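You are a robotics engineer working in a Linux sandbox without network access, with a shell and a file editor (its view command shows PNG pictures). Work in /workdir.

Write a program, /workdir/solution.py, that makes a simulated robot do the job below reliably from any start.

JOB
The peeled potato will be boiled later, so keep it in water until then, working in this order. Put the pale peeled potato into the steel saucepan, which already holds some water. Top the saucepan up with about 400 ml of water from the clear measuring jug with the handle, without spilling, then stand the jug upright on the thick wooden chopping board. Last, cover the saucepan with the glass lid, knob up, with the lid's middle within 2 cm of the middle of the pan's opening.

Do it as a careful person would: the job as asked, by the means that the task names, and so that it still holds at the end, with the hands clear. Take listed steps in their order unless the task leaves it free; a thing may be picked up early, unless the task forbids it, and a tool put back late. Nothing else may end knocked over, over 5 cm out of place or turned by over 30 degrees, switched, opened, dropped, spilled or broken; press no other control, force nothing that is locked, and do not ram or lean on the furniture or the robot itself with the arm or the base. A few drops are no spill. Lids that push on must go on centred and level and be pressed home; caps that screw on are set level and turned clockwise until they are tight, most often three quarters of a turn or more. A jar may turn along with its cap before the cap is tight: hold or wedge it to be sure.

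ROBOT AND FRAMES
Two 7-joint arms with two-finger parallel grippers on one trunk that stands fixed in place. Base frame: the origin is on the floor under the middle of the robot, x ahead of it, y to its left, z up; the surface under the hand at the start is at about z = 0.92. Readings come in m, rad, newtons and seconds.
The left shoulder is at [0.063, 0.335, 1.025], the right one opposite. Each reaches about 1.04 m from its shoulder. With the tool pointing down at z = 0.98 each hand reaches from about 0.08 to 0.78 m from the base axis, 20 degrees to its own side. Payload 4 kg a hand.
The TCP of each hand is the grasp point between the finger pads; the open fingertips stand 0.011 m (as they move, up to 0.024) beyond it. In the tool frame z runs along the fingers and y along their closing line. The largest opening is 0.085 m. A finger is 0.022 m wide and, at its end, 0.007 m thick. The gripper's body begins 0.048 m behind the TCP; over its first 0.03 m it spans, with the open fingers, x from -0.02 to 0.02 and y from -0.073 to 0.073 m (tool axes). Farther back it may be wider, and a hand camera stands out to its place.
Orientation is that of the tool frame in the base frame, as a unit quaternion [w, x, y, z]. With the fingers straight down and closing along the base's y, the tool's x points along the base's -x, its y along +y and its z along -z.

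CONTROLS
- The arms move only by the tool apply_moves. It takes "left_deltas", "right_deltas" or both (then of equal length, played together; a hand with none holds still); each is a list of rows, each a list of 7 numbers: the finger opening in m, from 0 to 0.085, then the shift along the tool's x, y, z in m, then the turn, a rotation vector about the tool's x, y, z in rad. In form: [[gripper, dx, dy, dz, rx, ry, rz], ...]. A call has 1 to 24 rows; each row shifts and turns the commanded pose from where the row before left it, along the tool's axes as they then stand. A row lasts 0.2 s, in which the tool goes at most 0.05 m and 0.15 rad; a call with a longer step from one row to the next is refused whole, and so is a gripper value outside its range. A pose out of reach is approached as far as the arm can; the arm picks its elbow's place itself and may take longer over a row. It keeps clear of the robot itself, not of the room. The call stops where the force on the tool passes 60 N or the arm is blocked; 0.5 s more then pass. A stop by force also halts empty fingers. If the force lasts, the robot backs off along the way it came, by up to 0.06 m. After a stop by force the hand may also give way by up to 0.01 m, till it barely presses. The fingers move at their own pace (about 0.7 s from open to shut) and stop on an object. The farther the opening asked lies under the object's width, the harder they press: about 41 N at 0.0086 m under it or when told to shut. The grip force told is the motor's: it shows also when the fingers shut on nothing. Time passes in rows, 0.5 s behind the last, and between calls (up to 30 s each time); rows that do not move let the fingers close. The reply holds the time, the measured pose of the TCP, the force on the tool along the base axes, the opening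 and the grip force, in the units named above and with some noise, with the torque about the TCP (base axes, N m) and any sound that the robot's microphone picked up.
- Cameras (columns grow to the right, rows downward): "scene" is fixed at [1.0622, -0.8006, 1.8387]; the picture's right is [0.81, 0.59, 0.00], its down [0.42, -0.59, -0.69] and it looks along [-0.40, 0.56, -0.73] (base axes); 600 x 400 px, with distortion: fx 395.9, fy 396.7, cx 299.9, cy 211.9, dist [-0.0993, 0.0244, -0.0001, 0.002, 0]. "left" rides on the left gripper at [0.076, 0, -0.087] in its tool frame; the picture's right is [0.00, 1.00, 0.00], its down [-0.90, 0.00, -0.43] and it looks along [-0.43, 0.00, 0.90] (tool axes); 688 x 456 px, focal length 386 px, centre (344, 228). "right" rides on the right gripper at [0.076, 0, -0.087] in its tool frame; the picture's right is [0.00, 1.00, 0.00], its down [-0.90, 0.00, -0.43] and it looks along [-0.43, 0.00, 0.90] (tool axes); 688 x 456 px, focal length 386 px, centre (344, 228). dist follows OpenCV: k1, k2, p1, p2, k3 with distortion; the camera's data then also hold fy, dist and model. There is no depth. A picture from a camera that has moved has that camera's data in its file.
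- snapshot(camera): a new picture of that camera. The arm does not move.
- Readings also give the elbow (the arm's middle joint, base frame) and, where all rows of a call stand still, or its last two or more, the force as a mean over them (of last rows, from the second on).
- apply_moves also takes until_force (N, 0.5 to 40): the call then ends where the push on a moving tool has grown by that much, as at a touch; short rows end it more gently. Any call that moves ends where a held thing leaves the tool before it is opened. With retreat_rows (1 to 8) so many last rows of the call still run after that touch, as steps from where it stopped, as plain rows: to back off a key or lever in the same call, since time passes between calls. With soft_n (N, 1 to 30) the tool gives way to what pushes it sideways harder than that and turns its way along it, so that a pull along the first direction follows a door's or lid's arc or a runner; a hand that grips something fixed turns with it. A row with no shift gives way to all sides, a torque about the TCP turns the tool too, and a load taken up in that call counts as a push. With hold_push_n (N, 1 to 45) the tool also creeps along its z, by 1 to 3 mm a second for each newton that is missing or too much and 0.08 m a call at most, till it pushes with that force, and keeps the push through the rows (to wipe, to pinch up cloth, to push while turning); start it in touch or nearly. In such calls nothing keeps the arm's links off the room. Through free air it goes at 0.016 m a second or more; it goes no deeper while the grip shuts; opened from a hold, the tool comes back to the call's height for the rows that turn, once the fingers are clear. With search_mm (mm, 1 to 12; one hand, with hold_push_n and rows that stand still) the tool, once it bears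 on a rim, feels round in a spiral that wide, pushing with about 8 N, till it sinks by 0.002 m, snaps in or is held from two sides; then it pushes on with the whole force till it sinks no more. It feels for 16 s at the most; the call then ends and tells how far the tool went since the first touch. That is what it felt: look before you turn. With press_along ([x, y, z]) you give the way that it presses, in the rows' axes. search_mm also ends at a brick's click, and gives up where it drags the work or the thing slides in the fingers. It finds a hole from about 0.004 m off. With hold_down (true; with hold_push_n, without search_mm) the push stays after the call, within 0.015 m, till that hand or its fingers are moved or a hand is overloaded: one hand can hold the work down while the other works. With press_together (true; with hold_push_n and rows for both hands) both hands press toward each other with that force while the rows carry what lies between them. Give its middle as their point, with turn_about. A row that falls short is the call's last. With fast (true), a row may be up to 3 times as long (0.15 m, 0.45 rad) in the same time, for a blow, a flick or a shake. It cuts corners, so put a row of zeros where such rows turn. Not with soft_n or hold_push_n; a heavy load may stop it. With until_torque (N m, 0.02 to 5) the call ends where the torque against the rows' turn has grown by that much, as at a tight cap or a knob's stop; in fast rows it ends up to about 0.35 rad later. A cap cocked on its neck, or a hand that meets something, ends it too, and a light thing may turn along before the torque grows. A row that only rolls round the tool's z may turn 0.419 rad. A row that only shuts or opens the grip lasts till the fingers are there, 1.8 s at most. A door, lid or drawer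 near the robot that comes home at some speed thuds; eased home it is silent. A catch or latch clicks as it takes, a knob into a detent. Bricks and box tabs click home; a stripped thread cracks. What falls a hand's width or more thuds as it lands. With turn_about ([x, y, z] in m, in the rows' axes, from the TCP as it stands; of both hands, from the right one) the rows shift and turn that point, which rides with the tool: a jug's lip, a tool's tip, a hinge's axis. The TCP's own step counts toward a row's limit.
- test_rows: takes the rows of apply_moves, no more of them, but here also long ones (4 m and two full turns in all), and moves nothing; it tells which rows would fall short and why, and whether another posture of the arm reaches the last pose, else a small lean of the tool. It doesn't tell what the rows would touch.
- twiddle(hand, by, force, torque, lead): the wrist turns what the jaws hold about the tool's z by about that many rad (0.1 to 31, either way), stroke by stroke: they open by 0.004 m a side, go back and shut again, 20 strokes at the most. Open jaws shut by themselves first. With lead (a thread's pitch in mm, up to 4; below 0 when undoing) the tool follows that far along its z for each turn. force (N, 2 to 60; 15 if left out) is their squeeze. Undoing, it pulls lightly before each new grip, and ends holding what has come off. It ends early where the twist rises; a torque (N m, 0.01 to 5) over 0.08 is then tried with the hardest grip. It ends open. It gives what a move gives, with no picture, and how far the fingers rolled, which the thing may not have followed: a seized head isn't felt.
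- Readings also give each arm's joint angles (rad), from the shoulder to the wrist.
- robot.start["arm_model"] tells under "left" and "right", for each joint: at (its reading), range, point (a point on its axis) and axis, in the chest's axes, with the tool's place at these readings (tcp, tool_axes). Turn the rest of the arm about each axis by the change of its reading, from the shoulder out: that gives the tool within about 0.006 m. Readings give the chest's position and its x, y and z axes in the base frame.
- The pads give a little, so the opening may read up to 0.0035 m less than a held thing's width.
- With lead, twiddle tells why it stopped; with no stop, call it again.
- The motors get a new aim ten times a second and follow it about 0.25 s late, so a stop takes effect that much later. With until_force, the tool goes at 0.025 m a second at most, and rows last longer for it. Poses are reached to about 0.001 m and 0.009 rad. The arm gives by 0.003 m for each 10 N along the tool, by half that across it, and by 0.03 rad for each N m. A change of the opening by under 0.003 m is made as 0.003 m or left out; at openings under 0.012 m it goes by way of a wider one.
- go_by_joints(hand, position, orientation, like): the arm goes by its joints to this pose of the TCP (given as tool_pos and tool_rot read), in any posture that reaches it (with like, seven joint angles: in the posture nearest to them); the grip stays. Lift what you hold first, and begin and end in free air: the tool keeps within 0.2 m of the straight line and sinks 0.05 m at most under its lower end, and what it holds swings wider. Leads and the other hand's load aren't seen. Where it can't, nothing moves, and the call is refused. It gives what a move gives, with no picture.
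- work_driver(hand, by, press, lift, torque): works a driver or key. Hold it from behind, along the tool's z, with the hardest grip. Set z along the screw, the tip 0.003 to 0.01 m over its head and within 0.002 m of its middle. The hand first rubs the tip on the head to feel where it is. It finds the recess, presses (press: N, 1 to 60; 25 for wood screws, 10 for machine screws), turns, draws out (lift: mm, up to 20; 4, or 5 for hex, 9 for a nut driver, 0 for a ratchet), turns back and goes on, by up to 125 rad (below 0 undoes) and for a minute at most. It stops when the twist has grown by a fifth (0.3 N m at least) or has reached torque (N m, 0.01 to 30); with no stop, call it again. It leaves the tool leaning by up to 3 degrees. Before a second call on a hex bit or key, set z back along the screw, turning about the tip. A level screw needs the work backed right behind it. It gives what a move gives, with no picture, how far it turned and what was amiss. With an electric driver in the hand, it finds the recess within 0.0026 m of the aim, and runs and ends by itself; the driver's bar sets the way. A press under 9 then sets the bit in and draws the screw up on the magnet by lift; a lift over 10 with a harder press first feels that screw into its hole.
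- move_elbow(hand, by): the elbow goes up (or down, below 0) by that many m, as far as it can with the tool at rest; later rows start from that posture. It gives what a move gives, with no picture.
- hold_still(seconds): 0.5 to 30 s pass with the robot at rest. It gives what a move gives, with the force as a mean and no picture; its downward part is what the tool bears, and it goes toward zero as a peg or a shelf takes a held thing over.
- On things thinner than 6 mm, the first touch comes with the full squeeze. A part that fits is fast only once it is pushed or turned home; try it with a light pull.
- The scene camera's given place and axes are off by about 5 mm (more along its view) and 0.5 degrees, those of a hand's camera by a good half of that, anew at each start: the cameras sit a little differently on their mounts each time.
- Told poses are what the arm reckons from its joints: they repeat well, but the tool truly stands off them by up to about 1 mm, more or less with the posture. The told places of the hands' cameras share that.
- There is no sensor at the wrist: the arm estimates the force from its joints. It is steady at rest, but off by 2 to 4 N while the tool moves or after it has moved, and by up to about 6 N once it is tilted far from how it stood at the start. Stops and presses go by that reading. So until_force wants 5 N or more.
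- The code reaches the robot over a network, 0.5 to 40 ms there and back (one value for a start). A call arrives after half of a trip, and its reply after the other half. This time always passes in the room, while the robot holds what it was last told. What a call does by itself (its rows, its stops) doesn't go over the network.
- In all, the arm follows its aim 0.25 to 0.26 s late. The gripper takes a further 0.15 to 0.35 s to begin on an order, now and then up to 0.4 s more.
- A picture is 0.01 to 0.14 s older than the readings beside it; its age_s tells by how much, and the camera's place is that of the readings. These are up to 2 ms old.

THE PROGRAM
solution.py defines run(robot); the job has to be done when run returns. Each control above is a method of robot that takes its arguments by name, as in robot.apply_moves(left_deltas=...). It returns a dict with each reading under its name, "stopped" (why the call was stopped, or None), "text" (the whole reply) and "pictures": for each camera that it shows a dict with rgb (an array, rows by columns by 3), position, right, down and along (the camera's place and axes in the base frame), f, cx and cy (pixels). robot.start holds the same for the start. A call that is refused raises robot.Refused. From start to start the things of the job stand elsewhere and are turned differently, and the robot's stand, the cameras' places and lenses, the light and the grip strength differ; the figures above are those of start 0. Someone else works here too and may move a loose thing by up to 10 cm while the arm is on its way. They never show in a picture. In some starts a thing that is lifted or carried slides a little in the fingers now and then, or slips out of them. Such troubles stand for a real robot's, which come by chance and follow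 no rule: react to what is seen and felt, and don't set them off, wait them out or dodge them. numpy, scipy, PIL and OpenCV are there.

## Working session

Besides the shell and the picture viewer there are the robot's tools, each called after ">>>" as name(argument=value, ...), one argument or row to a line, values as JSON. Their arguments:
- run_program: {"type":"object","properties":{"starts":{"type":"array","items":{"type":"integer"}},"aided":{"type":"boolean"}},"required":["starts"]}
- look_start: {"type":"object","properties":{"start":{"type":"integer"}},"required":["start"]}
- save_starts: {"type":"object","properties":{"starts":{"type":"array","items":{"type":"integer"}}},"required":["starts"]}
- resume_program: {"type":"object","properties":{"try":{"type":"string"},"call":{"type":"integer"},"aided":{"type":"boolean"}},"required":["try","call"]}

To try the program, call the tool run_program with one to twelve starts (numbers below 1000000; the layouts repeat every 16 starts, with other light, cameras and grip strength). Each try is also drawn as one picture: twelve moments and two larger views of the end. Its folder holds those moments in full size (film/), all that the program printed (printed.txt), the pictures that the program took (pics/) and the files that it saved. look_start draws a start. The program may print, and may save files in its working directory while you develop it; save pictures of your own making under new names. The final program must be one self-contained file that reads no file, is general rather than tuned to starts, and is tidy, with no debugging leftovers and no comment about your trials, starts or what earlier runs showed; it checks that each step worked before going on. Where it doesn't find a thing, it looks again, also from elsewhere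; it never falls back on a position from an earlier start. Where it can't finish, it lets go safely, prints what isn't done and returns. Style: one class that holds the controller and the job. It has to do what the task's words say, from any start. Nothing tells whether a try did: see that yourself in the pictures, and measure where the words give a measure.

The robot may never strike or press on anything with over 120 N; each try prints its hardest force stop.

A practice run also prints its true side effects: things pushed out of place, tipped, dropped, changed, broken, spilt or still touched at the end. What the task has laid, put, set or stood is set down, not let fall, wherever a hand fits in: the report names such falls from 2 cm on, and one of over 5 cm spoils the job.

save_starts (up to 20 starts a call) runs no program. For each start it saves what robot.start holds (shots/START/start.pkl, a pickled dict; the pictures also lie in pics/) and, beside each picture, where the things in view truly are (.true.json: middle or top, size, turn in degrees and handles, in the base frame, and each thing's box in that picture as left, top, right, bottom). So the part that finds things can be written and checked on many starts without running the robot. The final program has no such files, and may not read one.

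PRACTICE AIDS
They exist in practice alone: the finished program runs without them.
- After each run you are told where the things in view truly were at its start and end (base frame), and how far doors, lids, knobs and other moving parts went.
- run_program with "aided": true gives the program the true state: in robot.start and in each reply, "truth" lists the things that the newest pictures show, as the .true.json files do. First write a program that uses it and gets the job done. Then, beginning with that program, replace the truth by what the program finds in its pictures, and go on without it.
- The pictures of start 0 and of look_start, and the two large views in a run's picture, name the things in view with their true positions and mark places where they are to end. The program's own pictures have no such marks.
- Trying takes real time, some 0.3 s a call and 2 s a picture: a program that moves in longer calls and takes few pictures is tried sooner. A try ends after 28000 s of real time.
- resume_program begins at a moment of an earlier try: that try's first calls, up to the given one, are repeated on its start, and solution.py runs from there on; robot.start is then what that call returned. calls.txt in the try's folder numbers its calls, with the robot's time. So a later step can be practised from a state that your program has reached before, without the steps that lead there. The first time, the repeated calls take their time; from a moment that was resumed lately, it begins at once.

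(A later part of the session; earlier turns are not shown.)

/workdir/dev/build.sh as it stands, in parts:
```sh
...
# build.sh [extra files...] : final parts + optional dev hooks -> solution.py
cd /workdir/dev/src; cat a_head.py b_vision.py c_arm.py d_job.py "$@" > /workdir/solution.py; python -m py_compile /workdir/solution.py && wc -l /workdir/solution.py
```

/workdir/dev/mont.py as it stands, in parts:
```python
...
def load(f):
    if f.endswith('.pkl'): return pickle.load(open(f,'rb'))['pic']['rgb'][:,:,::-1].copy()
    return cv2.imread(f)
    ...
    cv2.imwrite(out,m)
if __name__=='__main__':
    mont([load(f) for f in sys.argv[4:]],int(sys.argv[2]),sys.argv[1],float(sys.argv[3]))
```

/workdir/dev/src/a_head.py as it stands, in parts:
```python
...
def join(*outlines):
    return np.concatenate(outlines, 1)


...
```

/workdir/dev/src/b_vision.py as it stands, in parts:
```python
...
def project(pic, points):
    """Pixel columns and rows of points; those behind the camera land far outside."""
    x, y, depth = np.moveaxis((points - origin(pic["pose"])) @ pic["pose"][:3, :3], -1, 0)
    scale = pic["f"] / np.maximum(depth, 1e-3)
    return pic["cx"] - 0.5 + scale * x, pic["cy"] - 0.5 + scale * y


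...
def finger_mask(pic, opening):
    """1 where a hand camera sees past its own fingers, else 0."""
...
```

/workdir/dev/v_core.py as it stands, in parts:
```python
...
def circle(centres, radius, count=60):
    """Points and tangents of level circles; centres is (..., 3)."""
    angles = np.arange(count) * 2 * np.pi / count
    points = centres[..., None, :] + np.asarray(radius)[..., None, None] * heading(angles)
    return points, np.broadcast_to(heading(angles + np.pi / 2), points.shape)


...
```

```bash
cd /workdir; cut -c1-230 runs/010_start0/log.txt
```

```text
   0.0 STEP find the things real 0
   7.3    move left [0.545, 0.18, 1.303] miss 0.0013 0.004 room 0.70/-0.03 q [0.56, 0.07, 0.1, 1.17, 0.28, 1.3, -0.45] w 0.0853 
   7.3    move right [0.544, -0.18, 1.304] miss 0.0009 0.009 room 0.70/-0.02 q [0.61, 0.07, 0.16, 1.17, 0.28, 1.29, -0.46] w 0.0853 
   9.3    move left [0.41, 0.27, 1.316] miss 0.0006 0.006 room 0.13/0.13 q [0.41, 0.01, 0.2, 0.99, 0.05, 1.87, -0.18] w 0.0853 
   9.3    move right [0.411, -0.27, 1.316] miss 0.0010 0.008 room 0.13/0.13 q [0.46, 0.02, 0.25, 0.98, 0.05, 1.88, -0.18] w 0.0853 
   9.3 p004 spot board None score 0.87/0.49 [0.858, -0.1274, 0.92] yaw 0.1 tilt 0.0 | true [0.859, -0.128] foot 0.92 yaw -90.0 tilt 0
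   9.3 p004 spot bowl None score 0.57/0.29 [0.8574, -0.1192, 0.92] yaw 0.0 tilt 0.0 
   9.3 p004 spot saucepan None score 0.81/0.33 [0.5202, -0.0187, 0.92] yaw 48.0 tilt 0.0 | true [0.52, -0.02] foot 0.92 yaw 180.0 tilt 0
   9.3 p004 spot jug None score 0.65/0.39 [0.4138, -0.4463, 0.92] yaw -21.0 tilt 0.0 | true [0.4155, -0.4468] foot 0.92 yaw -21.0 tilt 0
   9.3 p004 spot lid None score 0.70/0.35 [0.4035, 0.3336, 0.92] yaw 0.0 tilt 0.0 | true [0.405, 0.335] foot 0.92 yaw 148.0 tilt 0
   9.3 p004 spot potato None score 0.94/0.00 [0.7382, 0.0161, 0.96] yaw 107.9 tilt 0.0 | true [0.74, 0.019] foot 0.949 yaw -71.0 tilt 25
   9.3 STEP put the potato into the saucepan real 16
  17.2    move right [0.495, -0.036, 1.227] miss 0.0015 0.004 room 0.65/0.12 q [0.69, 0.2, 0.13, 1.15, -0.04, 1.35, 0.04] w 0.0853 
  17.2    move left [0.447, 0.364, 1.268] miss 0.0013 0.004 room 0.42/0.13 q [0.04, -0.06, 0.59, 1.42, -0.62, 1.56, -0.03] w 0.0853 
  17.2 p005 spot saucepan 0.14 score 0.90/0.24 [0.5193, -0.0198, 0.92] yaw -178.0 tilt 0.0 | true [0.52, -0.02] foot 0.92 yaw 180.0 tilt 0
  20.7    move left [0.692, 0.037, 1.183] miss 0.0020 0.005 room 0.33/0.33 q [0.56, 0.6, 0.32, 0.73, -0.24, 1.3, 0.11] w 0.0853 
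  20.7    move right [0.447, -0.402, 1.268] miss 0.0011 0.006 room 0.36/0.36 q [-0.02, 0.0, 0.69, 1.37, -0.68, 1.65, 0.09] w 0.0853 
  20.7 p006 spot potato 0.14 score 0.96/0.47 [0.7386, 0.0171, 0.96] yaw 107.7 tilt 0.0 | true [0.74, 0.019] foot 0.949 yaw -71.0 tilt 25
  23.9    move left [0.69, 0.04, 1.159] miss 0.0554 1.664 room 0.34/-0.26 q [0.49, 0.93, 0.54, 0.04, -0.41, 1.87, -0.61] w 0.0853 
  23.9 RECOVER RuntimeError('the left arm did not reach its pose')
  27.8    move left [0.41, 0.271, 1.316] miss 0.0013 0.005 room 0.13/-0.05 q [0.75, 0.0, 0.56, 1.0, 0.05, 1.87, -0.18] w 0.0853 
  27.8    move right [0.41, -0.27, 1.316] miss 0.0002 0.005 room 0.13/0.13 q [0.41, 0.02, 0.21, 0.99, 0.05, 1.88, -0.18] w 0.0853 
  30.1    move right [0.472, -0.052, 1.226] miss 0.0015 0.005 room 0.81/0.12 q [0.58, 0.07, -0.01, 1.35, -0.01, 1.18, 0.02] w 0.0853 
  30.1    move left [0.448, 0.361, 1.268] miss 0.0010 0.004 room 0.42/0.13 q [0.52, -0.11, 0.98, 1.42, -0.54, 1.52, -0.09] w 0.0853 
  30.1 p007 spot saucepan 0.14 score 0.93/0.24 [0.5191, -0.0199, 0.92] yaw -178.0 tilt 0.0 | true [0.52, -0.02] foot 0.92 yaw 180.0 tilt 0
  33.2    move left [0.658, 0.055, 1.171] miss 0.0019 0.007 room 1.06/0.42 q [0.81, 0.37, 0.6, 1.28, -0.37, 0.87, 0.26] w 0.0853 
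  33.2    move right [0.447, -0.403, 1.268] miss 0.0017 0.005 room 0.36/0.36 q [-0.07, 0.0, 0.65, 1.37, -0.69, 1.65, 0.1] w 0.0853 
  33.2 p008 spot potato 0.14 score 0.96/0.00 [0.7387, 0.0173, 0.96] yaw 108.6 tilt 0.0 | true [0.74, 0.019] foot 0.949 yaw -71.0 tilt 25
  38.0    move left [0.684, 0.043, 1.103] miss 0.0021 0.007 room 0.34/0.07 q [0.87, 0.64, 0.92, 1.1, -0.7, 1.12, -1.85] w 0.0853 
  38.0 p009 spot potato 0.12 score 0.97/0.00 [0.7426, 0.0158, 0.96] yaw 109.0 tilt 0.0 | true [0.74, 0.019] foot 0.949 yaw -71.0 tilt 25
  39.6    move left [0.719, 0.027, 1.044] miss 0.0013 0.004 room 0.34/0.34 q [0.83, 0.77, 0.9, 1.07, -0.78, 1.06, -1.84] w 0.0853 
  39.6 p010 spot potato 0.12 score 0.96/0.00 [0.7437, 0.0141, 0.96] yaw 109.5 tilt 0.0 | true [0.74, 0.019] foot 0.949 yaw -71.0 tilt 25
  44.0    move left [0.744, 0.014, 0.996] miss 0.0009 0.005 room 0.33/0.33 q [0.79, 0.86, 0.86, 1.03, -0.82, 0.99, -1.84] w 0.0853 
  44.0 p011 spot potato 0.12 score 0.83/0.07 [0.7489, 0.0034, 0.96] yaw 110.7 tilt 0.0 | true [0.74, 0.019] foot 0.949 yaw -71.0 tilt 25
  49.5    move left [0.743, 0.014, 1.102] miss 0.0006 0.000 room 0.30/0.30 q [0.71, 0.82, 0.88, 0.73, -0.75, 1.27, -1.99] w 0.0533 
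  52.6    move left [0.524, -0.024, 1.101] miss 0.0009 0.007 room 0.21/0.20 q [0.92, 0.77, 0.85, 0.67, -0.57, 1.85, -1.98] w 0.0533 
  52.6 p012 spot saucepan 0.12 score 0.62/0.26 [0.5196, -0.0179, 0.92] yaw -178.0 tilt 0.0 | true [0.52, -0.02] foot 0.92 yaw 180.0 tilt 0
  66.2    move left [0.524, -0.024, 0.966] miss 0.0264 0.006 room 0.36/0.22 q [1.03, 0.81, 0.86, 1.08, -0.58, 1.48, -1.86] w 0.0533 
  66.2 p013 spot saucepan 0.12 score 0.55/0.22 [0.5199, -0.0175, 0.92] yaw -178.0 tilt 0.0 | true [0.52, -0.02] foot 0.92 yaw 180.0 tilt 0
  70.9    move left [0.523, -0.024, 1.15] miss 0.0011 0.004 room -0.06/-0.06 q [0.69, 0.81, 0.26, 0.28, -0.2, 2.07, -2.18] w 0.0706 
  75.4    move right [0.494, -0.037, 1.229] miss 0.0006 0.003 room 0.65/0.36 q [0.59, 0.2, 0.01, 1.15, -0.01, 1.35, 0.02] w 0.0853 
  75.4    move left [0.448, 0.361, 1.269] miss 0.0011 0.007 room 0.42/-0.05 q [1.0, -0.28, 1.18, 1.42, -0.29, 1.43, -0.31] w 0.0853 
  75.4 p014 spot saucepan 0.14 score 0.92/0.29 [0.5196, -0.0202, 0.92] yaw -178.0 tilt 0.0 | true [0.52, -0.02] foot 0.92 yaw 180.0 tilt 0
  77.1    move right [0.484, -0.032, 1.154] miss 0.0013 0.007 room 0.89/0.65 q [0.6, 0.17, -0.01, 1.42, -0.01, 1.11, 0.02] w 0.0853 
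  77.1    move left [0.447, 0.362, 1.268] miss 0.0007 0.002 room 0.43/0.42 q [1.0, -0.29, 1.18, 1.43, -0.29, 1.42, -0.31] w 0.0853 
  77.1 p015 spot potato 0.14 score 0.89/0.00 [0.5132, -0.0086, 0.925] yaw 91.8 tilt 0.0 | true [0.513, -0.004] foot 0.915 yaw -88.0 tilt 22
  77.1 STEP pour the water and stand the jug on the board real 111
  80.3    move right [0.382, -0.437, 1.227] miss 0.0023 0.008 room 0.63/0.63 q [0.27, -0.28, 0.38, 1.58, 0.18, 1.38, -0.18] w 0.0853 
  80.3    move left [0.448, 0.361, 1.267] miss 0.0013 0.005 room 0.43/0.42 q [0.98, -0.29, 1.16, 1.44, -0.28, 1.4, -0.31] w 0.0853 
  80.3 p016 spot jug 0.14 score 0.74/0.24 [0.4146, -0.4471, 0.92] yaw -21.1 tilt 0.0 | true [0.4155, -0.4468] foot 0.92 yaw -21.0 tilt 0
  80.3 WATER 544.7761194029856 144.77611940298561 level 0.07600000000000005
  83.2    move left [0.545, 0.18, 1.306] miss 0.0011 0.005 room 0.70/0.43 q [1.1, 0.08, 0.71, 1.18, 0.21, 1.29, -0.4] w 0.0853 
  83.2    move right [0.545, -0.178, 1.303] miss 0.0024 0.007 room 0.70/0.64 q [0.46, 0.08, -0.02, 1.17, 0.31, 1.3, -0.47] w 0.0853 
  83.2 p018 spot board None score 0.88/0.56 [0.8517, -0.128, 0.92] yaw 0.1 tilt 0.0 | true [0.859, -0.128] foot 0.92 yaw -90.0 tilt 0
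  83.2 p018 spot bowl None score 0.54/0.30 [0.8582, -0.1186, 0.92] yaw 0.0 tilt 0.0 
  86.9    move right [0.471, -0.054, 1.225] miss 0.0009 0.007 room 0.81/0.70 q [0.48, 0.07, -0.11, 1.35, -0.01, 1.19, 0.02] w 0.0853 
  86.9    move left [0.448, 0.362, 1.267] miss 0.0011 0.006 room 0.43/0.43 q [0.96, -0.27, 1.18, 1.44, -0.32, 1.42, -0.28] w 0.0853 
  86.9 p019 spot saucepan 0.14 score 0.96/0.22 [0.5191, -0.02, 0.92] yaw -178.0 tilt 0.0 | true [0.52, -0.02] foot 0.92 yaw 180.0 tilt 0
  90.0    move right [0.383, -0.438, 1.23] miss 0.0022 0.003 room 0.63/0.63 q [0.15, -0.26, 0.31, 1.57, 0.14, 1.38, -0.14] w 0.0853 
  90.0    move left [0.448, 0.362, 1.268] miss 0.0011 0.006 room 0.42/0.42 q [0.96, -0.26, 1.18, 1.42, -0.32, 1.43, -0.28] w 0.0853 
  90.0 p020 spot jug 0.14 score 0.75/0.25 [0.4144, -0.4466, 0.92] yaw -21.4 tilt 0.0 | true [0.4155, -0.4468] foot 0.92 yaw -21.0 tilt 0
  95.1    move right [0.431, -0.51, 1.153] miss 0.0007 0.002 room 0.27/0.19 q [-0.15, 0.28, 0.5, 1.21, -0.18, 1.74, -2.27] w 0.0853 
  95.1 p021 spot jug 0.12 score 0.67/0.21 [0.4154, -0.4469, 0.92] yaw -23.2 tilt 0.0 | true [0.4155, -0.4468] foot 0.92 yaw -21.0 tilt 0
  96.7    move right [0.43, -0.508, 1.108] miss 0.0007 0.004 room 0.26/0.26 q [-0.13, 0.27, 0.5, 1.36, -0.17, 1.59, -2.3] w 0.0853 
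  96.7 p022 spot jug 0.12 score 0.59/0.22 [0.4154, -0.4469, 0.92] yaw -22.7 tilt 0.0 | true [0.4155, -0.4468] foot 0.92 yaw -21.0 tilt 0
 102.5    move right [0.428, -0.503, 1.033] miss 0.0010 0.008 room 0.26/0.26 q [-0.12, 0.3, 0.49, 1.58, -0.19, 1.35, -2.27] w 0.0353 
 105.7    move right [0.429, -0.504, 1.059] miss 0.0014 0.007 room 0.26/0.26 q [-0.12, 0.28, 0.49, 1.52, -0.18, 1.43, -2.29] w 0.0036 
 105.7 p024 grip jug True score 0.50 slide [-3.1, 0.1, 3.4] rot [-0.1, 1.9, -3.0] [0.4131, -0.4494, 0.9418] yaw -19.8 tilt 1.7 | true [0.4166, -0.4496] foot 0.943 yaw -22.0 tilt 1 w 0.0036
 120.2    move right [0.501, -0.196, 1.159] miss 0.0006 0.009 room 0.38/0.26 q [-0.05, 0.35, -0.56, 1.13, 0.2, 1.63, 1.86] w 0.0032 
 120.2 p025 spot saucepan 0.12 score 0.68/0.22 [0.5181, -0.0235, 0.92] yaw 176.0 tilt 0.0 | true [0.52, -0.02] foot 0.92 yaw 180.0 tilt 0
 120.2 p026 grip jug True score 0.41 slide [-2.4, 0.1, -12.5] rot [-0.0, 0.2, -3.8] [0.5441, -0.1599, 1.0583] yaw -79.4 tilt 2.3 | true [0.5447, -0.1597] foot 1.004 yaw -81.0 tilt 2 w 0.0032
 124.7    move right [0.571, -0.171, 1.107] miss 0.0045 0.023 room 0.45/0.38 q [0.33, 0.48, -0.5, 1.25, 0.81, 1.52, 1.94] w 0.005 
 124.7 p027 spot saucepan 0.12 score 0.72/0.21 [0.5187, -0.0237, 0.92] yaw 176.0 tilt 0.0 | true [0.52, -0.02] foot 0.92 yaw -180.0 tilt 0
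 124.7 p028 grip jug True score 0.28 slide [18.1, 2.5, 14.4] rot [1.2, 6.3, 17.0] [0.6239, -0.1786, 0.9753] yaw -74.5 tilt 29.3 | true [0.5953, -0.1594] foot 0.904 yaw -53.0 tilt 26 w 0.005
 134.4    move right [0.577, -0.143, 1.141] miss 0.0009 0.008 room 0.34/0.27 q [0.44, 0.45, -0.52, 1.38, 1.07, 1.49, 2.17] w 0.0032 
 134.4 p029 grip jug True score 0.37 slide [-4.9, 0.1, -14.3] rot [-0.5, 18.6, -3.0] [0.6081, -0.1558, 1.0331] yaw -32.2 tilt 40.8 | true [0.6032, -0.1452] foot 0.926 yaw -28.0 tilt 37 w 0.0032
 139.3    move right [0.573, -0.16, 1.136] miss 0.0226 0.211 room 0.69/0.34 q [0.47, 0.39, -0.47, 1.56, 1.18, 1.39, 1.74] w 0.0036 
 141.5    move right [0.575, -0.167, 1.134] miss 0.0768 0.866 room 0.59/0.57 q [0.46, 0.38, -0.46, 1.58, 1.17, 1.36, 1.66] w 0.004 
 141.5 RECOVER RuntimeError('stopped in row 5 (right hand): the force on the tool passed its limit at 63 N (the readings are from after the stop); the commanded pose is now the measured one')
 145.9    move right [0.563, -0.179, 1.116] miss 0.3568 1.642 room 0.38/-0.67 q [0.86, 0.97, 0.96, 0.57, 0.09, 2.06, 1.74] w 0.004 
 147.0    move right [0.561, -0.181, 1.117] miss 0.3543 1.674 room 0.38/-0.67 q [0.84, 0.94, 0.85, 0.58, 0.15, 2.05, 1.65] w 0.004 
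 150.1    move right [0.561, -0.181, 1.098] miss 0.1809 0.006 room 0.28/-0.16 q [0.86, 0.93, 0.84, 0.67, 0.15, 1.98, 1.61] w 0.004 
 152.4    move right [0.561, -0.17, 1.108] miss 0.0376 0.003 room -0.41/-0.41 q [0.87, 0.98, 1.0, 0.58, 0.03, 2.05, 1.68] w 0.0349 
 154.9    move right [0.562, -0.169, 1.108] miss 0.0410 0.000 room -0.42/-0.42 q [0.87, 0.98, 1.0, 0.56, 0.03, 2.06, 1.68] w 0.0853 
 156.5    move left [0.447, 0.358, 1.27] miss 0.1056 0.730 room 0.13/0.13 q [0.96, -0.24, 1.16, 1.4, -0.3, 1.45, -0.28] w 0.0853 
 156.5    move right [0.559, -0.17, 1.111] miss 0.2722 1.994 room 0.13/-0.44 q [0.88, 0.97, 1.0, 0.58, 0.03, 2.05, 1.67] w 0.0853 
 157.4    move right [0.559, -0.169, 1.115] miss 0.1500 2.120 room 1.26/-0.25 q [0.85, 0.94, 0.89, 0.57, 0.1, 2.06, 1.62] w 0.0853 
 157.4    move left [0.447, 0.357, 1.27] miss 0.0049 0.042 room 0.42/0.42 q [0.96, -0.24, 1.16, 1.4, -0.3, 1.45, -0.28] w 0.0853 
 157.4 p030 spot jug 0.14 score 0.36/0.30 None | true [0.5806, -0.1991] foot 0.92 yaw -117.0 tilt 0
 158.6    move left [0.451, 0.351, 1.271] miss 0.1980 0.749 room 0.70/0.42 q [0.96, -0.23, 1.15, 1.39, -0.3, 1.45, -0.28] w 0.0853 
 158.6    move right [0.557, -0.17, 1.115] miss 0.1902 2.168 room 0.70/-0.50 q [0.87, 0.94, 0.97, 0.59, 0.03, 2.05, 1.64] w 0.0853 
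 159.6    move left [0.449, 0.347, 1.274] miss 0.0960 0.679 room 0.13/0.13 q [0.97, -0.21, 1.16, 1.37, -0.3, 1.48, -0.28] w 0.0853 
 159.6    move right [0.555, -0.172, 1.117] miss 0.2650 1.939 room 0.13/-0.39 q [0.87, 0.94, 0.98, 0.59, 0.01, 2.05, 1.63] w 0.0853 
 159.6 p034 spot jug None score 0.38/0.37 [0.5819, -0.2019, 0.92] yaw -116.3 tilt 0.0 | true [0.5806, -0.1991] foot 0.92 yaw -117.0 tilt 0
 161.9    move right [0.554, -0.172, 1.12] miss 0.1230 1.912 room 0.96/-0.28 q [0.87, 0.92, 1.01, 0.6, -0.02, 2.05, 1.61] w 0.0853 
 161.9    move left [0.448, 0.348, 1.273] miss 0.0147 0.092 room 0.42/0.41 q [0.97, -0.22, 1.16, 1.37, -0.29, 1.48, -0.27] w 0.0853 
 161.9 p035 spot jug 0.14 score 0.42/0.24 [0.5829, -0.2009, 0.92] yaw -117.2 tilt 0.0 | true [0.5806, -0.1991] foot 0.92 yaw -117.0 tilt 0
 161.9 WATER 530.7835820895527 144.77611940298561 level 0.07450000000000005
 163.0    move left [0.453, 0.341, 1.275] miss 0.1875 0.701 room 0.70/0.41 q [0.97, -0.2, 1.13, 1.36, -0.28, 1.48, -0.28] w 0.0853 
 163.0    move right [0.553, -0.172, 1.122] miss 0.1827 2.094 room 0.70/-0.49 q [0.86, 0.91, 0.97, 0.59, -0.0, 2.06, 1.6] w 0.0853 
 163.0 p037 spot board None score 0.61/0.60 [0.7098, 0.3503, 0.92] yaw -1.0 tilt 0.0 | true [0.859, -0.128] foot 0.92 yaw -90.0 tilt 0
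 163.0 p037 spot bowl None score 0.24/0.22 None 
 165.0    move right [0.551, -0.172, 1.122] miss 0.1936 1.931 room 1.47/-0.16 q [0.84, 0.88, 0.88, 0.61, 0.04, 2.05, 1.55] w 0.0853 
 165.0    move left [0.452, 0.342, 1.274] miss 0.0214 0.115 room 0.42/0.42 q [0.97, -0.21, 1.13, 1.37, -0.28, 1.47, -0.28] w 0.0853 
 165.0 p038 spot saucepan 0.14 score 0.20/0.15 None | true [0.519, -0.019] foot 0.92 yaw 180.0 tilt 0
 166.1    move left [0.457, 0.335, 1.275] miss 0.1802 0.680 room 0.70/0.44 q [0.97, -0.19, 1.11, 1.36, -0.27, 1.46, -0.28] w 0.0853 
 166.1    move right [0.549, -0.171, 1.125] miss 0.1797 2.051 room 0.70/-0.48 q [0.84, 0.87, 0.88, 0.61, 0.03, 2.05, 1.54] w 0.0853 
 167.3    move left [0.452, 0.327, 1.28] miss 0.0792 0.558 room 0.13/0.13 q [0.98, -0.16, 1.1, 1.31, -0.24, 1.53, -0.27] w 0.0853 
 167.3    move right [0.541, -0.176, 1.135] miss 0.2422 1.780 room 0.13/-0.30 q [0.8, 0.8, 0.72, 0.64, 0.12, 2.05, 1.43] w 0.0853 
 167.3 p042 spot saucepan None score 0.65/0.45 [0.5189, -0.0232, 0.92] yaw -48.0 tilt 0.0 | true [0.519, -0.019] foot 0.92 yaw 180.0 tilt 0
 173.1    move right [0.335, -0.149, 1.137] miss 0.0010 0.004 room 1.47/-0.12 q [0.58, -0.64, 0.04, 2.53, -0.3, 0.12, 0.34] w 0.0853 
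 173.1    move left [0.447, 0.359, 1.267] miss 0.0010 0.004 room 0.43/0.42 q [0.94, -0.26, 1.16, 1.44, -0.33, 1.42, -0.28] w 0.0853 
 173.1 p043 spot saucepan 0.14 score 0.86/0.22 [0.5196, -0.0191, 0.92] yaw 180.0 tilt 0.0 | true [0.519, -0.019] foot 0.92 yaw 180.0 tilt 0
 175.2    move right [0.453, -0.234, 1.199] miss 0.0013 0.006 room 1.25/1.25 q [0.1, -0.31, -0.07, 1.91, -0.1, 0.76, 0.12] w 0.0853 
 175.2    move left [0.448, 0.363, 1.268] miss 0.0005 0.005 room 0.42/0.42 q [0.95, -0.26, 1.18, 1.43, -0.34, 1.43, -0.26] w 0.0853 
 175.2 p044 spot jug 0.14 score 0.58/0.32 [0.58, -0.1985, 0.92] yaw -117.3 tilt 0.0 | true [0.5806, -0.1991] foot 0.92 yaw -117.0 tilt 0
 179.1    move right [0.516, -0.212, 1.154] miss 0.0008 0.003 room 0.37/0.37 q [0.35, 0.33, 0.15, 1.12, -0.05, 1.63, 1.58] w 0.0853 
 179.1 p045 spot jug 0.12 score 0.63/0.17 [0.5809, -0.1993, 0.92] yaw -118.6 tilt 0.0 | true [0.5806, -0.1991] foot 0.92 yaw -117.0 tilt 0
 181.1    move right [0.52, -0.213, 1.109] miss 0.0009 0.004 room 0.52/0.37 q [0.38, 0.34, 0.19, 1.25, -0.06, 1.49, 1.57] w 0.0853 
 181.1 p046 spot jug 0.12 score 0.54/0.18 [0.581, -0.1998, 0.92] yaw -118.6 tilt 0.0 | true [0.5806, -0.1991] foot 0.92 yaw -117.0 tilt 0
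 187.2    move right [0.525, -0.211, 1.034] miss 0.0006 0.003 room 0.72/0.51 q [0.37, 0.37, 0.17, 1.44, -0.06, 1.27, 1.58] w 0.0353 
 190.5    move right [0.525, -0.211, 1.06] miss 0.0007 0.006 room 0.66/0.66 q [0.36, 0.36, 0.17, 1.37, -0.06, 1.35, 1.58] w 0.0043 
 190.5 p048 grip jug True score 0.72 slide [-3.0, 0.0, 3.7] rot [-0.0, 1.6, -3.2] [0.5796, -0.1973, 0.9419] yaw -115.3 tilt 1.4 | true [0.5786, -0.2001] foot 0.944 yaw -117.0 tilt 1 w 0.0043
 194.1    move right [0.503, -0.197, 1.16] miss 0.0011 0.014 room 0.36/0.33 q [0.3, 0.3, 0.03, 1.14, -0.02, 1.62, 2.11] w 0.0043 
 194.1 p049 spot saucepan 0.12 score 0.69/0.21 [0.5195, -0.0242, 0.92] yaw 176.0 tilt 0.0 | true [0.519, -0.019] foot 0.92 yaw 180.0 tilt 0
 194.1 p050 grip jug True score 0.62 slide [-2.9, 0.0, 4.4] rot [-0.0, 1.7, -2.8] [0.5444, -0.1565, 1.0418] yaw -80.8 tilt 0.6 | true [0.5422, -0.1586] foot 1.042 yaw -83.0 tilt 2 w 0.0043
 198.7    move right [0.57, -0.16, 1.121] miss 0.0006 0.011 room 0.40/0.34 q [0.69, 0.42, 0.05, 1.26, 0.6, 1.4, 2.18] w 0.0043 
 198.7 p051 spot saucepan 0.12 score 0.69/0.22 [0.5194, -0.0241, 0.92] yaw 176.0 tilt 0.0 | true [0.519, -0.019] foot 0.92 yaw 180.0 tilt 0
 198.7 p052 grip jug True score 0.47 slide [-3.3, 0.1, 4.5] rot [-0.0, 1.7, -3.4] [0.6326, -0.1656, 1.0054] yaw -51.2 tilt 36.6 | true [0.6025, -0.1283] foot 0.965 yaw -54.0 tilt 38 w 0.0043
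 202.6    move right [0.568, -0.149, 1.124] miss 0.0003 0.003 room 0.47/0.40 q [0.81, 0.44, 0.08, 1.35, 0.78, 1.38, 2.04] w 0.0047 
 202.6 p053 grip jug True score 0.41 slide [-3.7, 0.1, 4.7] rot [-0.1, 2.0, -3.9] [0.6442, -0.1682, 1.0176] yaw -49.4 tilt 46.7 | true [0.6053, -0.1234] foot 0.968 yaw -53.0 tilt 48 w 0.0047
 205.3    move right [0.564, -0.144, 1.127] miss 0.0005 0.006 room 0.53/0.47 q [0.89, 0.45, 0.1, 1.4, 0.9, 1.4, 1.92] w 0.0047 
 205.3 p054 grip jug True score 0.41 slide [-3.6, 0.1, 4.4] rot [-0.1, 2.0, -3.9] [0.6476, -0.1722, 1.0292] yaw -50.1 tilt 53.5 | true [0.6045, -0.1213] foot 0.973 yaw -54.0 tilt 55 w 0.0047
 207.9    move right [0.559, -0.139, 1.129] miss 0.0008 0.005 room 0.52/0.52 q [0.95, 0.48, 0.12, 1.44, 0.98, 1.43, 1.83] w 0.0043 
 207.9 p055 grip jug True score 0.42 slide [-5.8, 0.2, 5.8] rot [-0.3, 6.4, -5.4] [0.6443, -0.1754, 1.0342] yaw -49.8 tilt 56.2 | true [0.5999, -0.1207] foot 0.979 yaw -51.0 tilt 58 w 0.0043
 211.6    move right [0.551, -0.132, 1.132] miss 0.0004 0.008 room 0.48/0.48 q [1.04, 0.5, 0.14, 1.56, 1.13, 1.44, 1.65] w 0.0043 
 211.6 p056 grip jug True score 0.41 slide [-5.7, 0.1, 4.8] rot [-0.3, 7.0, -4.5] [0.6491, -0.1728, 1.0537] yaw -51.1 tilt 65.0 | true [0.5981, -0.1128] foot 0.989 yaw -57.0 tilt 66 w 0.0043
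 213.3    move right [0.552, -0.132, 1.131] miss 0.0008 0.011 room 0.49/0.49 q [1.05, 0.52, 0.15, 1.55, 1.14, 1.45, 1.66] w 0.0043 
 224.0    move right [0.502, -0.195, 1.154] miss 0.0012 0.006 room 0.44/0.41 q [0.38, 0.28, 0.06, 1.19, 0.06, 1.56, 2.04] w 0.0043 
 224.0 p057 grip jug True score 0.76 slide [-5.1, 0.1, 3.1] rot [-0.2, 6.5, -4.3] [0.5433, -0.1557, 1.0374] yaw -80.1 tilt 0.4 | true [0.542, -0.1566] foot 1.038 yaw -82.0 tilt 2 w 0.0043
 227.7    move left [0.53, 0.71, 1.266] miss 0.0225 0.008 room -0.15/-0.15 q [2.05, -0.9, 2.04, 0.03, 0.18, 2.05, -0.04] w 0.0853 
 227.7 p058 spot board 0.12 score 0.74/0.70 [0.8092, 0.3005, 0.92] yaw -0.2 tilt 0.0 | true [0.859, -0.128] foot 0.92 yaw -90.0 tilt 0
 227.7 RECOVER RuntimeError('the board is not seen where it was')
 230.6    move right [0.524, -0.206, 1.093] miss 0.0008 0.005 room 0.53/0.37 q [0.44, 0.36, 0.16, 1.27, 0.06, 1.46, 1.4] w 0.0043 
 237.9    move right [0.524, -0.206, 1.034] miss 0.0175 0.002 room 0.76/0.53 q [0.44, 0.38, 0.15, 1.42, 0.07, 1.29, 1.38] w 0.0043 
 241.4    move right [0.514, -0.194, 1.149] miss 0.0011 0.000 room 0.35/0.35 q [0.45, 0.36, 0.13, 1.1, 0.08, 1.64, 1.38] w 0.0349 
 247.2    move left [0.41, 0.269, 1.316] miss 0.0008 0.004 room 0.13/-0.02 q [1.64, 0.19, 1.87, 1.01, -0.25, 1.9, 0.1] w 0.0853 
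 247.2    move right [0.411, -0.271, 1.316] miss 0.0009 0.005 room 0.13/0.13 q [0.5, 0.02, 0.3, 0.99, 0.05, 1.87, -0.18] w 0.0853 
 249.5    move right [0.451, -0.234, 1.2] miss 0.0007 0.006 room 1.25/0.12 q [0.6, -0.34, 0.23, 1.92, 0.21, 0.77, -0.19] w 0.0853 
 249.5    move left [0.448, 0.363, 1.268] miss 0.0004 0.006 room 0.42/0.13 q [1.52, 0.09, 2.3, 1.42, -0.75, 1.7, 0.12] w 0.0853 
 249.5 p059 spot jug 0.14 score 0.59/0.35 [0.5787, -0.2015, 0.92] yaw -121.4 tilt 0.0 | true [0.5795, -0.2016] foot 0.92 yaw -121.0 tilt 0
 249.5 WATER 146.15384615384627 144.77611940298561 level 0.02850000000000002
 252.0    move left [0.544, 0.18, 1.305] miss 0.0008 0.005 room 0.70/0.42 q [1.58, 0.44, 1.91, 1.19, -0.55, 1.38, 0.12] w 0.0853 
 252.0    move right [0.544, -0.18, 1.304] miss 0.0006 0.005 room 0.70/0.70 q [0.57, 0.07, 0.11, 1.18, 0.29, 1.29, -0.46] w 0.0853 
 252.0 p061 spot board None score 0.87/0.59 [0.8579, -0.1291, 0.92] yaw 0.2 tilt 0.0 | true [0.859, -0.128] foot 0.92 yaw -90.0 tilt 0
 252.0 p061 spot bowl None score 0.57/0.30 [0.858, -0.1194, 0.92] yaw 0.0 tilt 0.0 
 256.9    move right [0.514, -0.205, 1.154] miss 0.0008 0.003 room 0.37/0.33 q [0.28, 0.33, 0.01, 1.11, 0.01, 1.63, 1.35] w 0.0853 
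 256.9 p062 spot jug 0.12 score 0.64/0.16 [0.5796, -0.202, 0.92] yaw -122.6 tilt 0.0 | true [0.5795, -0.2016] foot 0.92 yaw -121.0 tilt 0
 258.6    move right [0.516, -0.203, 1.108] miss 0.0009 0.006 room 0.51/0.37 q [0.32, 0.34, 0.05, 1.25, 0.0, 1.49, 1.33] w 0.0853 
 258.6 p063 spot jug 0.12 score 0.61/0.20 [0.5795, -0.2019, 0.92] yaw -121.8 tilt 0.0 | true [0.5795, -0.2016] foot 0.92 yaw -121.0 tilt 0
 264.9    move right [0.521, -0.204, 1.034] miss 0.0009 0.005 room 0.74/0.51 q [0.3, 0.37, 0.04, 1.44, 0.0, 1.27, 1.34] w 0.0356 
 268.9    move right [0.522, -0.205, 1.099] miss 0.0009 0.003 room 0.53/0.53 q [0.3, 0.35, 0.03, 1.26, 0.01, 1.46, 1.34] w 0.0032 
 268.9 p065 grip jug True score 0.64 slide [-5.0, 0.1, 9.0] rot [-0.1, 2.8, -2.9] [0.5803, -0.1989, 0.9757] yaw -118.7 tilt 2.6 | true [0.5767, -0.2027] foot 0.983 yaw -122.0 tilt 0 w 0.0032
 271.8    move left [0.555, 0.254, 1.264] miss 0.0008 0.005 room 1.17/0.70 q [1.71, 0.3, 2.23, 1.64, -0.97, 1.15, -0.03] w 0.0853 
 271.8 p066 spot board 0.12 score 0.92/0.00 [0.8571, -0.1302, 0.92] yaw -0.0 tilt 0.0 | true [0.859, -0.128] foot 0.92 yaw -90.0 tilt 0
 274.9    move right [0.673, -0.306, 1.109] miss 0.0002 0.005 room 0.19/0.19 q [0.01, 0.74, -0.07, 0.57, 0.04, 1.74, 2.23] w 0.0032 
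 274.9 p067 spot board 0.12 score 0.90/0.00 [0.8574, -0.1298, 0.92] yaw 0.1 tilt 0.0 | true [0.859, -0.128] foot 0.92 yaw -90.0 tilt 0
 274.9 p068 grip jug True score 0.34 slide [-5.6, 0.1, 9.7] rot [-0.1, 3.9, -3.6] [0.7176, -0.2682, 0.9847] yaw -79.0 tilt 0.7 | true [0.7162, -0.2716] foot 0.989 yaw -83.0 tilt 3 w 0.0032
 276.6    move right [0.672, -0.306, 1.108] miss 0.0007 0.008 room 0.21/0.20 q [0.02, 0.74, -0.06, 0.58, 0.05, 1.74, 2.22] w 0.0032 
 280.9    move right [0.672, -0.306, 1.077] miss 0.0134 0.011 room 0.36/0.20 q [0.01, 0.7, -0.07, 0.75, 0.04, 1.6, 2.21] w 0.0032 
 284.2    move right [0.665, -0.305, 1.15] miss 0.0007 0.000 room 0.08/0.08 q [0.03, 0.75, -0.06, 0.41, 0.06, 1.88, 2.22] w 0.0349 
 287.0    move right [0.666, -0.302, 1.159] miss 0.1159 1.982 room 0.06/-0.26 q [0.03, 0.86, -0.05, 0.14, 0.03, 2.07, 2.01] w 0.0853 
 287.0    move left [0.538, 0.271, 1.265] miss 0.1291 0.272 room 0.42/0.42 q [1.71, 0.28, 2.28, 1.62, -0.94, 1.24, -0.0] w 0.0853 
 287.0 p069 spot jug 0.14 score 0.49/0.19 [0.7198, -0.2751, 0.96] yaw -86.1 tilt 0.0 | true [0.7197, -0.2746] foot 0.96 yaw -85.0 tilt 0
 287.0 WATER 96.15384615384623 144.77611940298561 level 0.022000000000000013
 287.0 STEP cover the saucepan real 663
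 289.0    move left [0.52, 0.275, 1.255] miss 0.2660 0.767 room 1.15/1.03 q [1.52, 0.42, 2.3, 1.66, -1.06, 1.42, 0.16] w 0.0853 
 289.0    move right [0.657, -0.306, 1.161] miss 0.2534 2.538 room 0.36/-0.44 q [0.03, 0.83, -0.04, 0.21, 0.02, 2.05, 1.93] w 0.0853 
 289.0 p070 spot lid 0.14 score 0.30/0.13 None | true [0.405, 0.335] foot 0.92 yaw 148.0 tilt 0
 290.3    move left [0.523, 0.266, 1.26] miss 0.0999 0.688 room 0.70/0.70 q [1.51, 0.42, 2.26, 1.6, -1.02, 1.44, 0.15] w 0.0853 
 290.3    move right [0.651, -0.299, 1.166] miss 0.2114 1.951 room 0.70/-0.12 q [0.03, 0.8, -0.05, 0.24, 0.01, 2.04, 1.84] w 0.0853 
 294.3    move left [0.41, 0.271, 1.316] miss 0.0007 0.005 room 0.13/0.13 q [1.47, 0.3, 1.98, 1.01, -0.44, 1.97, 0.26] w 0.0853 
 294.3    move right [0.41, -0.27, 1.317] miss 0.0013 0.010 room 0.13/-0.02 q [0.26, 0.02, 0.06, 0.98, 0.05, 1.88, -0.19] w 0.0853 
 294.3 p074 spot lid None score 0.69/0.35 [0.4031, 0.3329, 0.92] yaw 0.0 tilt 0.0 | true [0.405, 0.335] foot 0.92 yaw 148.0 tilt 0
 298.3    move left [0.353, 0.333, 1.145] miss 0.0011 0.006 room 0.94/0.12 q [1.96, 0.59, 2.78, 2.0, -0.61, 1.36, 0.88] w 0.0853 
 298.3    move right [0.449, -0.401, 1.268] miss 0.0010 0.005 room 0.36/0.12 q [-0.2, 0.01, 0.51, 1.36, -0.69, 1.66, 0.1] w 0.0853 
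 298.3 p075 spot lid 0.14 score 0.82/0.13 [0.4031, 0.3333, 0.92] yaw 0.0 tilt 0.0 | true [0.405, 0.335] foot 0.92 yaw 148.0 tilt 0
 301.4    move right [0.409, -0.095, 1.198] miss 0.0015 0.007 room 1.27/0.36 q [0.22, -0.28, -0.24, 1.88, -0.22, 0.75, 0.22] w 0.0853 
 301.4    move left [0.447, 0.363, 1.269] miss 0.0012 0.006 room 0.42/0.42 q [1.76, 0.08, 2.51, 1.43, -0.73, 1.67, 0.12] w 0.0853 
 301.4 p076 spot saucepan 0.14 score 0.90/0.21 [0.5189, -0.0191, 0.92] yaw -178.0 tilt 0.0 | true [0.519, -0.019] foot 0.92 yaw 180.0 tilt 0
 304.5    move left [0.372, 0.333, 1.149] miss 0.0006 0.003 room 0.86/0.42 q [1.93, 0.51, 2.64, 1.9, -0.54, 1.37, 0.75] w 0.0853 
 304.5    move right [0.446, -0.403, 1.267] miss 0.0020 0.005 room 0.36/0.36 q [-0.19, 0.01, 0.53, 1.36, -0.69, 1.66, 0.1] w 0.0853 
 304.5 p077 spot lid 0.14 score 0.80/0.16 [0.4034, 0.3332, 0.92] yaw 0.0 tilt 0.0 | true [0.405, 0.335] foot 0.92 yaw 148.0 tilt 0
 307.4    move left [0.391, 0.312, 1.087] miss 0.0008 0.009 room 0.66/0.66 q [1.35, 0.79, 2.16, 1.78, -0.6, 1.61, -0.24] w 0.0853 
 307.4 p078 spot lid 0.12 score 0.84/0.16 [0.4044, 0.334, 0.92] yaw 0.0 tilt 0.0 | true [0.405, 0.335] foot 0.92 yaw 148.0 tilt 0
 309.1    move left [0.4, 0.325, 1.015] miss 0.0009 0.007 room 0.80/0.65 q [1.28, 0.83, 2.04, 1.95, -0.7, 1.43, -0.16] w 0.0853 
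 309.1 p079 spot lid 0.12 score 0.80/0.14 [0.4049, 0.3341, 0.92] yaw 0.0 tilt 0.0 | true [0.405, 0.335] foot 0.92 yaw 148.0 tilt 0
 312.7    move left [0.402, 0.332, 0.98] miss 0.0012 0.005 room 0.80/0.80 q [1.25, 0.86, 1.97, 2.03, -0.75, 1.34, -0.12] w 0.0853 
 312.7 p080 spot lid 0.12 score 0.69/0.15 [0.4046, 0.3343, 0.92] yaw 0.0 tilt 0.0 | true [0.405, 0.335] foot 0.92 yaw 148.0 tilt 0
 316.6    move left [0.403, 0.332, 1.005] miss 0.0009 0.000 room 0.80/0.79 q [1.26, 0.83, 2.01, 1.97, -0.7, 1.39, -0.15] w 0.0407 
 316.6 p081 grip lid True score 0.72 slide [0.6, -0.3, 1.3] rot [-0.0, -0.8, -0.0] [0.4052, 0.335, 0.9438] yaw -0.0 tilt 0.8 | true [0.405, 0.335] foot 0.945 yaw 148.0 tilt 0 w 0.0407
 321.6    move left [0.514, -0.02, 1.112] miss 0.0012 0.006 room 0.40/0.40 q [1.27, 0.89, 1.64, 0.91, -0.9, 1.82, -0.55] w 0.0407 
 321.6 p082 spot saucepan 0.12 score 0.60/0.34 [0.5198, -0.0167, 0.92] yaw -178.0 tilt 0.0 | true [0.519, -0.019] foot 0.92 yaw 180.0 tilt 0
 321.6 p083 grip lid True score 0.70 slide [-0.1, -0.6, 0.8] rot [-0.3, -0.2, 0.0] [0.5177, -0.0191, 1.0512] yaw -38.1 tilt 0.5 | true [0.518, -0.019] foot 1.051 yaw 110.0 tilt 1 w 0.0407
 323.2    move left [0.516, -0.02, 1.111] miss 0.0002 0.006 room 0.38/0.38 q [1.25, 0.9, 1.63, 0.88, -0.91, 1.84, -0.56] w 0.0407 
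 329.6    move left [0.516, -0.02, 1.067] miss 0.0198 0.004 room 0.59/0.38 q [1.31, 0.94, 1.64, 1.04, -0.92, 1.73, -0.5] w 0.0407 
 333.0    move left [0.499, -0.028, 1.148] miss 0.0009 0.000 room 0.27/0.27 q [1.24, 0.83, 1.57, 0.78, -0.85, 1.9, -0.64] w 0.0709 
 337.3    move right [0.461, -0.059, 1.226] miss 0.0006 0.005 room 0.95/0.36 q [0.38, -0.01, -0.2, 1.48, -0.02, 1.06, 0.03] w 0.0853 
 337.3    move left [0.447, 0.363, 1.268] miss 0.0007 0.004 room 0.42/0.27 q [1.56, 0.09, 2.34, 1.43, -0.76, 1.69, 0.13] w 0.0853 
 337.3 p084 spot lid 0.14 score 0.69/0.15 [0.5195, -0.0195, 1.006] yaw -37.6 tilt 0.0 | true [0.52, -0.019] foot 1.006 yaw 110.0 tilt 0
 337.3 RECOVER None
 340.5    move left [0.41, 0.27, 1.316] miss 0.0007 0.003 room 0.13/0.13 q [1.7, 0.13, 1.81, 1.01, -0.16, 1.89, 0.02] w 0.0853 
 340.5    move right [0.41, -0.27, 1.316] miss 0.0004 0.006 room 0.13/0.13 q [0.2, 0.02, -0.01, 0.99, 0.05, 1.87, -0.19] w 0.0853 
```

View /workdir/runs/010_start0/film.png

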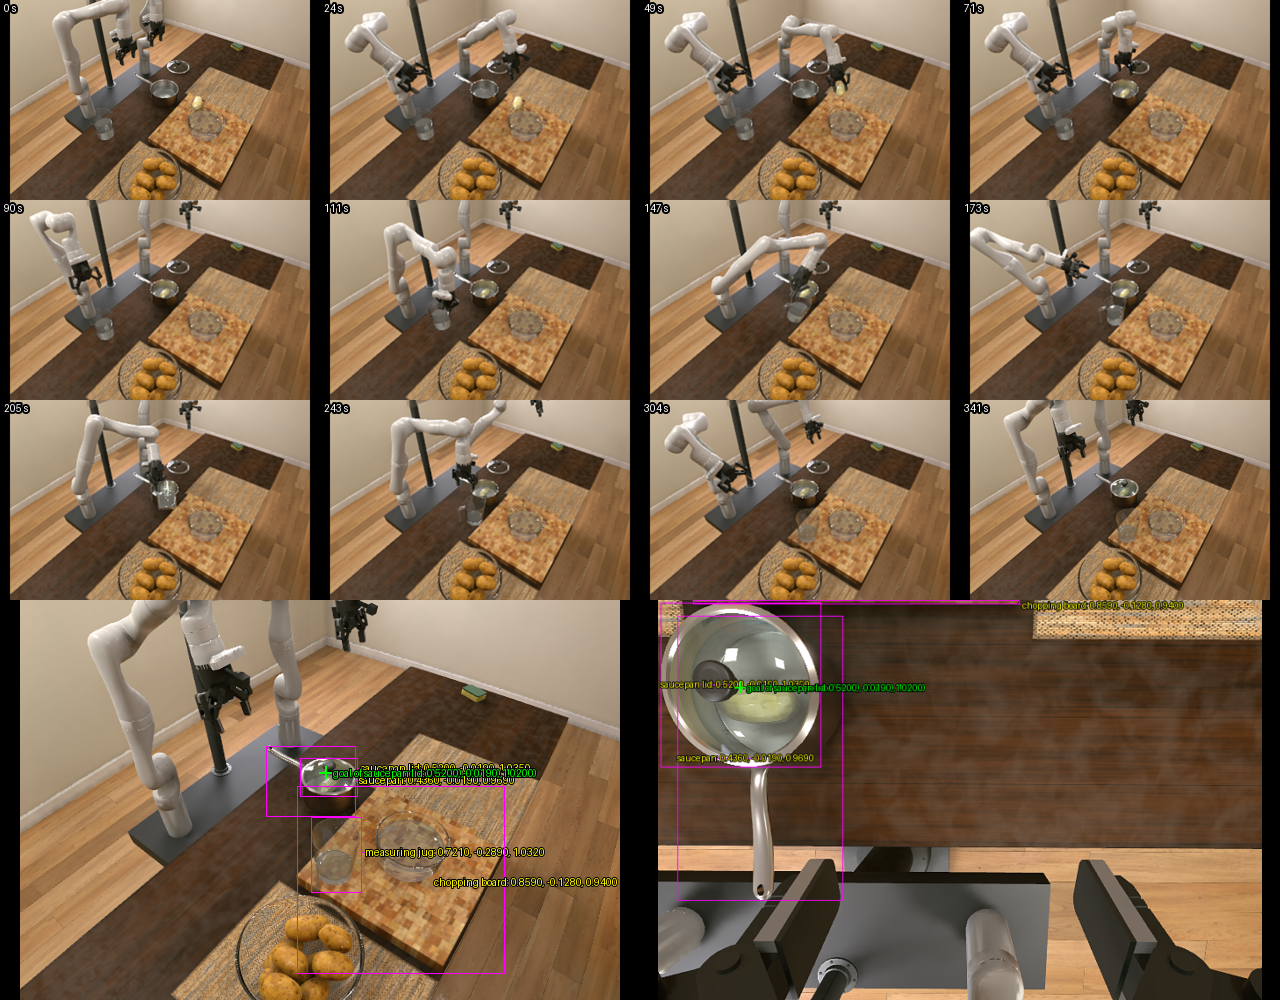

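```bash
cd /workdir; cat > dev/pk.py <<'E'
import pickle,sys
exec(''.join(open('/workdir/dev/src/'+f).read() for f in('a_head.py','b_vision.py','c_arm.py')))
np.set_printoptions(suppress=True,linewidth=200,precision=3)
def P(run,n):
    d=pickle.load(open(f'/workdir/runs/{run}/p{n:03d}.pkl','rb')); p=d['pic']; p['rgb']=cv2.imdecode(d['png'],1)[:,:,::-1].copy(); p['clear']=finger_mask(p,d['width'])
    p.update({k:d[k] for k in d if k not in('pic','png')}); return p
def bgr(p): return p['rgb'][:,:,::-1].copy()
def dots(im,p,pts,col=(0,255,0)):
    for u,v in zip(*project(p,pts)):
        if abs(u)<3000 and abs(v)<3000: cv2.circle(im,(int(u*16),int(v*16)),10,col,-1,cv2.LINE_AA,4)
def mont(ims,cols,scale=1,out='/tmp/v/m.png'):
    ims=ims+[ims[0]*0]*(-len(ims)%cols); m=np.vstack([np.hstack(ims[i:i+cols]) for i in range(0,len(ims),cols)])
    cv2.imwrite(out,cv2.resize(m,None,fx=scale,fy=scale,interpolation=cv2.INTER_AREA if scale<1 else cv2.INTER_CUBIC))
if __name__=='__main__':
    ims=[]
    for a in sys.argv[4:]:
        im=bgr(P(sys.argv[1],int(a))); cv2.putText(im,a,(5,25),0,0.8,(0,255,255),2); ims.append(im)
    mont(ims,int(sys.argv[2]),float(sys.argv[3]))
E
python dev/pk.py 010_start0 2 1 24 26 28 29; sed -n '60,85p' runs/010_start0/calls.txt | tr '\n' ';'; grep -E "grip|STEP" runs/010_start1/log.txt | cut -c1-220
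```

```text
60 105.8 s snapshot;61 110.7 s apply_moves;62 115.5 s apply_moves;63 120.2 s apply_moves;64 120.2 s snapshot;65 120.4 s snapshot;66 124.7 s apply_moves;67 124.7 s snapshot;68 124.9 s snapshot;69 129.7 s apply_moves;70 134.4 s apply_moves;71 134.5 s snapshot;72 139.3 s apply_moves;73 140.8 s apply_moves;74 141.5 s apply_moves;75 145.9 s apply_moves;76 147.0 s apply_moves;77 149.3 s apply_moves;78 150.1 s apply_moves;79 151.2 s apply_moves;80 152.4 s apply_moves;81 153.9 s apply_moves;82 154.9 s apply_moves;83 155.6 s apply_moves;84 156.5 s apply_moves;85 157.4 s apply_moves;   0.0 STEP find the things real 0
   9.3 STEP put the potato into the saucepan real 17
  67.1 STEP pour the water and stand the jug on the board real 97
  96.9 p022 grip jug True score 0.55 slide [-4.6, 0.1, 5.9] rot [-0.1, 1.5, -4.1] [0.3998, -0.2748, 0.9391] yaw -36.5 tilt 1.6 | true [0.4027, -0.2769] foot 0.944 yaw -39.0 tilt 1 w 0.0036
 111.3 p024 grip jug True score 0.53 slide [-5.1, 0.1, 6.0] rot [-0.1, 1.7, -4.5] [0.4678, -0.1071, 1.042] yaw -89.3 tilt 0.2 | true [0.4655, -0.1085] foot 1.045 yaw -92.0 tilt 2 w 0.0036
 116.7 p026 grip jug True score 0.36 slide [-4.6, 0.1, 7.2] rot [-0.1, 1.7, -3.7] [0.596, -0.1058, 1.0069] yaw -47.7 tilt 37.8 | true [0.5597, -0.0699] foot 0.966 yaw -50.0 tilt 39 w 0.0036
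 120.5 p027 grip jug True score 0.28 slide [-4.8, 0.1, 6.4] rot [-0.1, 1.7, -4.2] [0.6058, -0.1058, 1.0195] yaw -44.5 tilt 48.1 | true [0.5601, -0.0634] foot 0.969 yaw -47.0 tilt 49 w 0.0036
 123.4 p028 grip jug True score 0.32 slide [-4.8, 0.1, 5.8] rot [-0.1, 1.7, -4.5] [0.6087, -0.1097, 1.032] yaw -44.7 tilt 55.1 | true [0.5585, -0.0611] foot 0.976 yaw -49.0 tilt 56 w 0.0036
 126.3 p029 grip jug True score 0.37 slide [-4.8, 0.1, 5.4] rot [-0.1, 1.8, -4.8] [0.6103, -0.111, 1.0458] yaw -44.8 tilt 62.3 | true [0.5567, -0.0579] foot 0.983 yaw -50.0 tilt 63 w 0.0036
 129.0 p030 grip jug True score 0.34 slide [-4.9, 0.1, 6.0] rot [-0.1, 1.8, -4.4] [0.6121, -0.1119, 1.0621] yaw -45.3 tilt 69.0 | true [0.5543, -0.0544] foot 0.996 yaw -53.0 tilt 70 w 0.0036
 141.7 p031 grip jug True score 0.64 slide [-4.7, 0.1, 6.4] rot [-0.1, 1.5, -3.5] [0.4681, -0.1076, 1.0362] yaw -91.0 tilt 0.0 | true [0.4668, -0.1095] foot 1.041 yaw -93.0 tilt 1 w 0.0036
 147.5 p034 grip jug True score 0.38 slide [-4.6, 0.1, 4.8] rot [-0.1, 1.7, -4.4] [0.6642, -0.2261, 0.9861] yaw -119.0 tilt 0.3 | true [0.6627, -0.2277] foot 0.99 yaw -122.0 tilt 1 w 0.0036
 161.8 STEP cover the saucepan real 374
 180.5 p042 grip lid True score 0.77 slide [0.6, -0.8, 1.0] rot [0.1, -0.4, -0.0] [0.3426, 0.2933, 0.9446] yaw 0.0 tilt 0.4 | true [0.343, 0.293] foot 0.945 yaw -46.0 tilt 0 w 0.0407
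 185.0 p044 grip lid True score 0.72 slide [-0.3, -0.9, 2.6] rot [1.4, -0.1, -0.0] [0.4682, 0.0325, 1.0462] yaw -28.1 tilt 1.5 | true [0.468, 0.032] foot 1.044 yaw -77.0 tilt 2 w 0.0407
```

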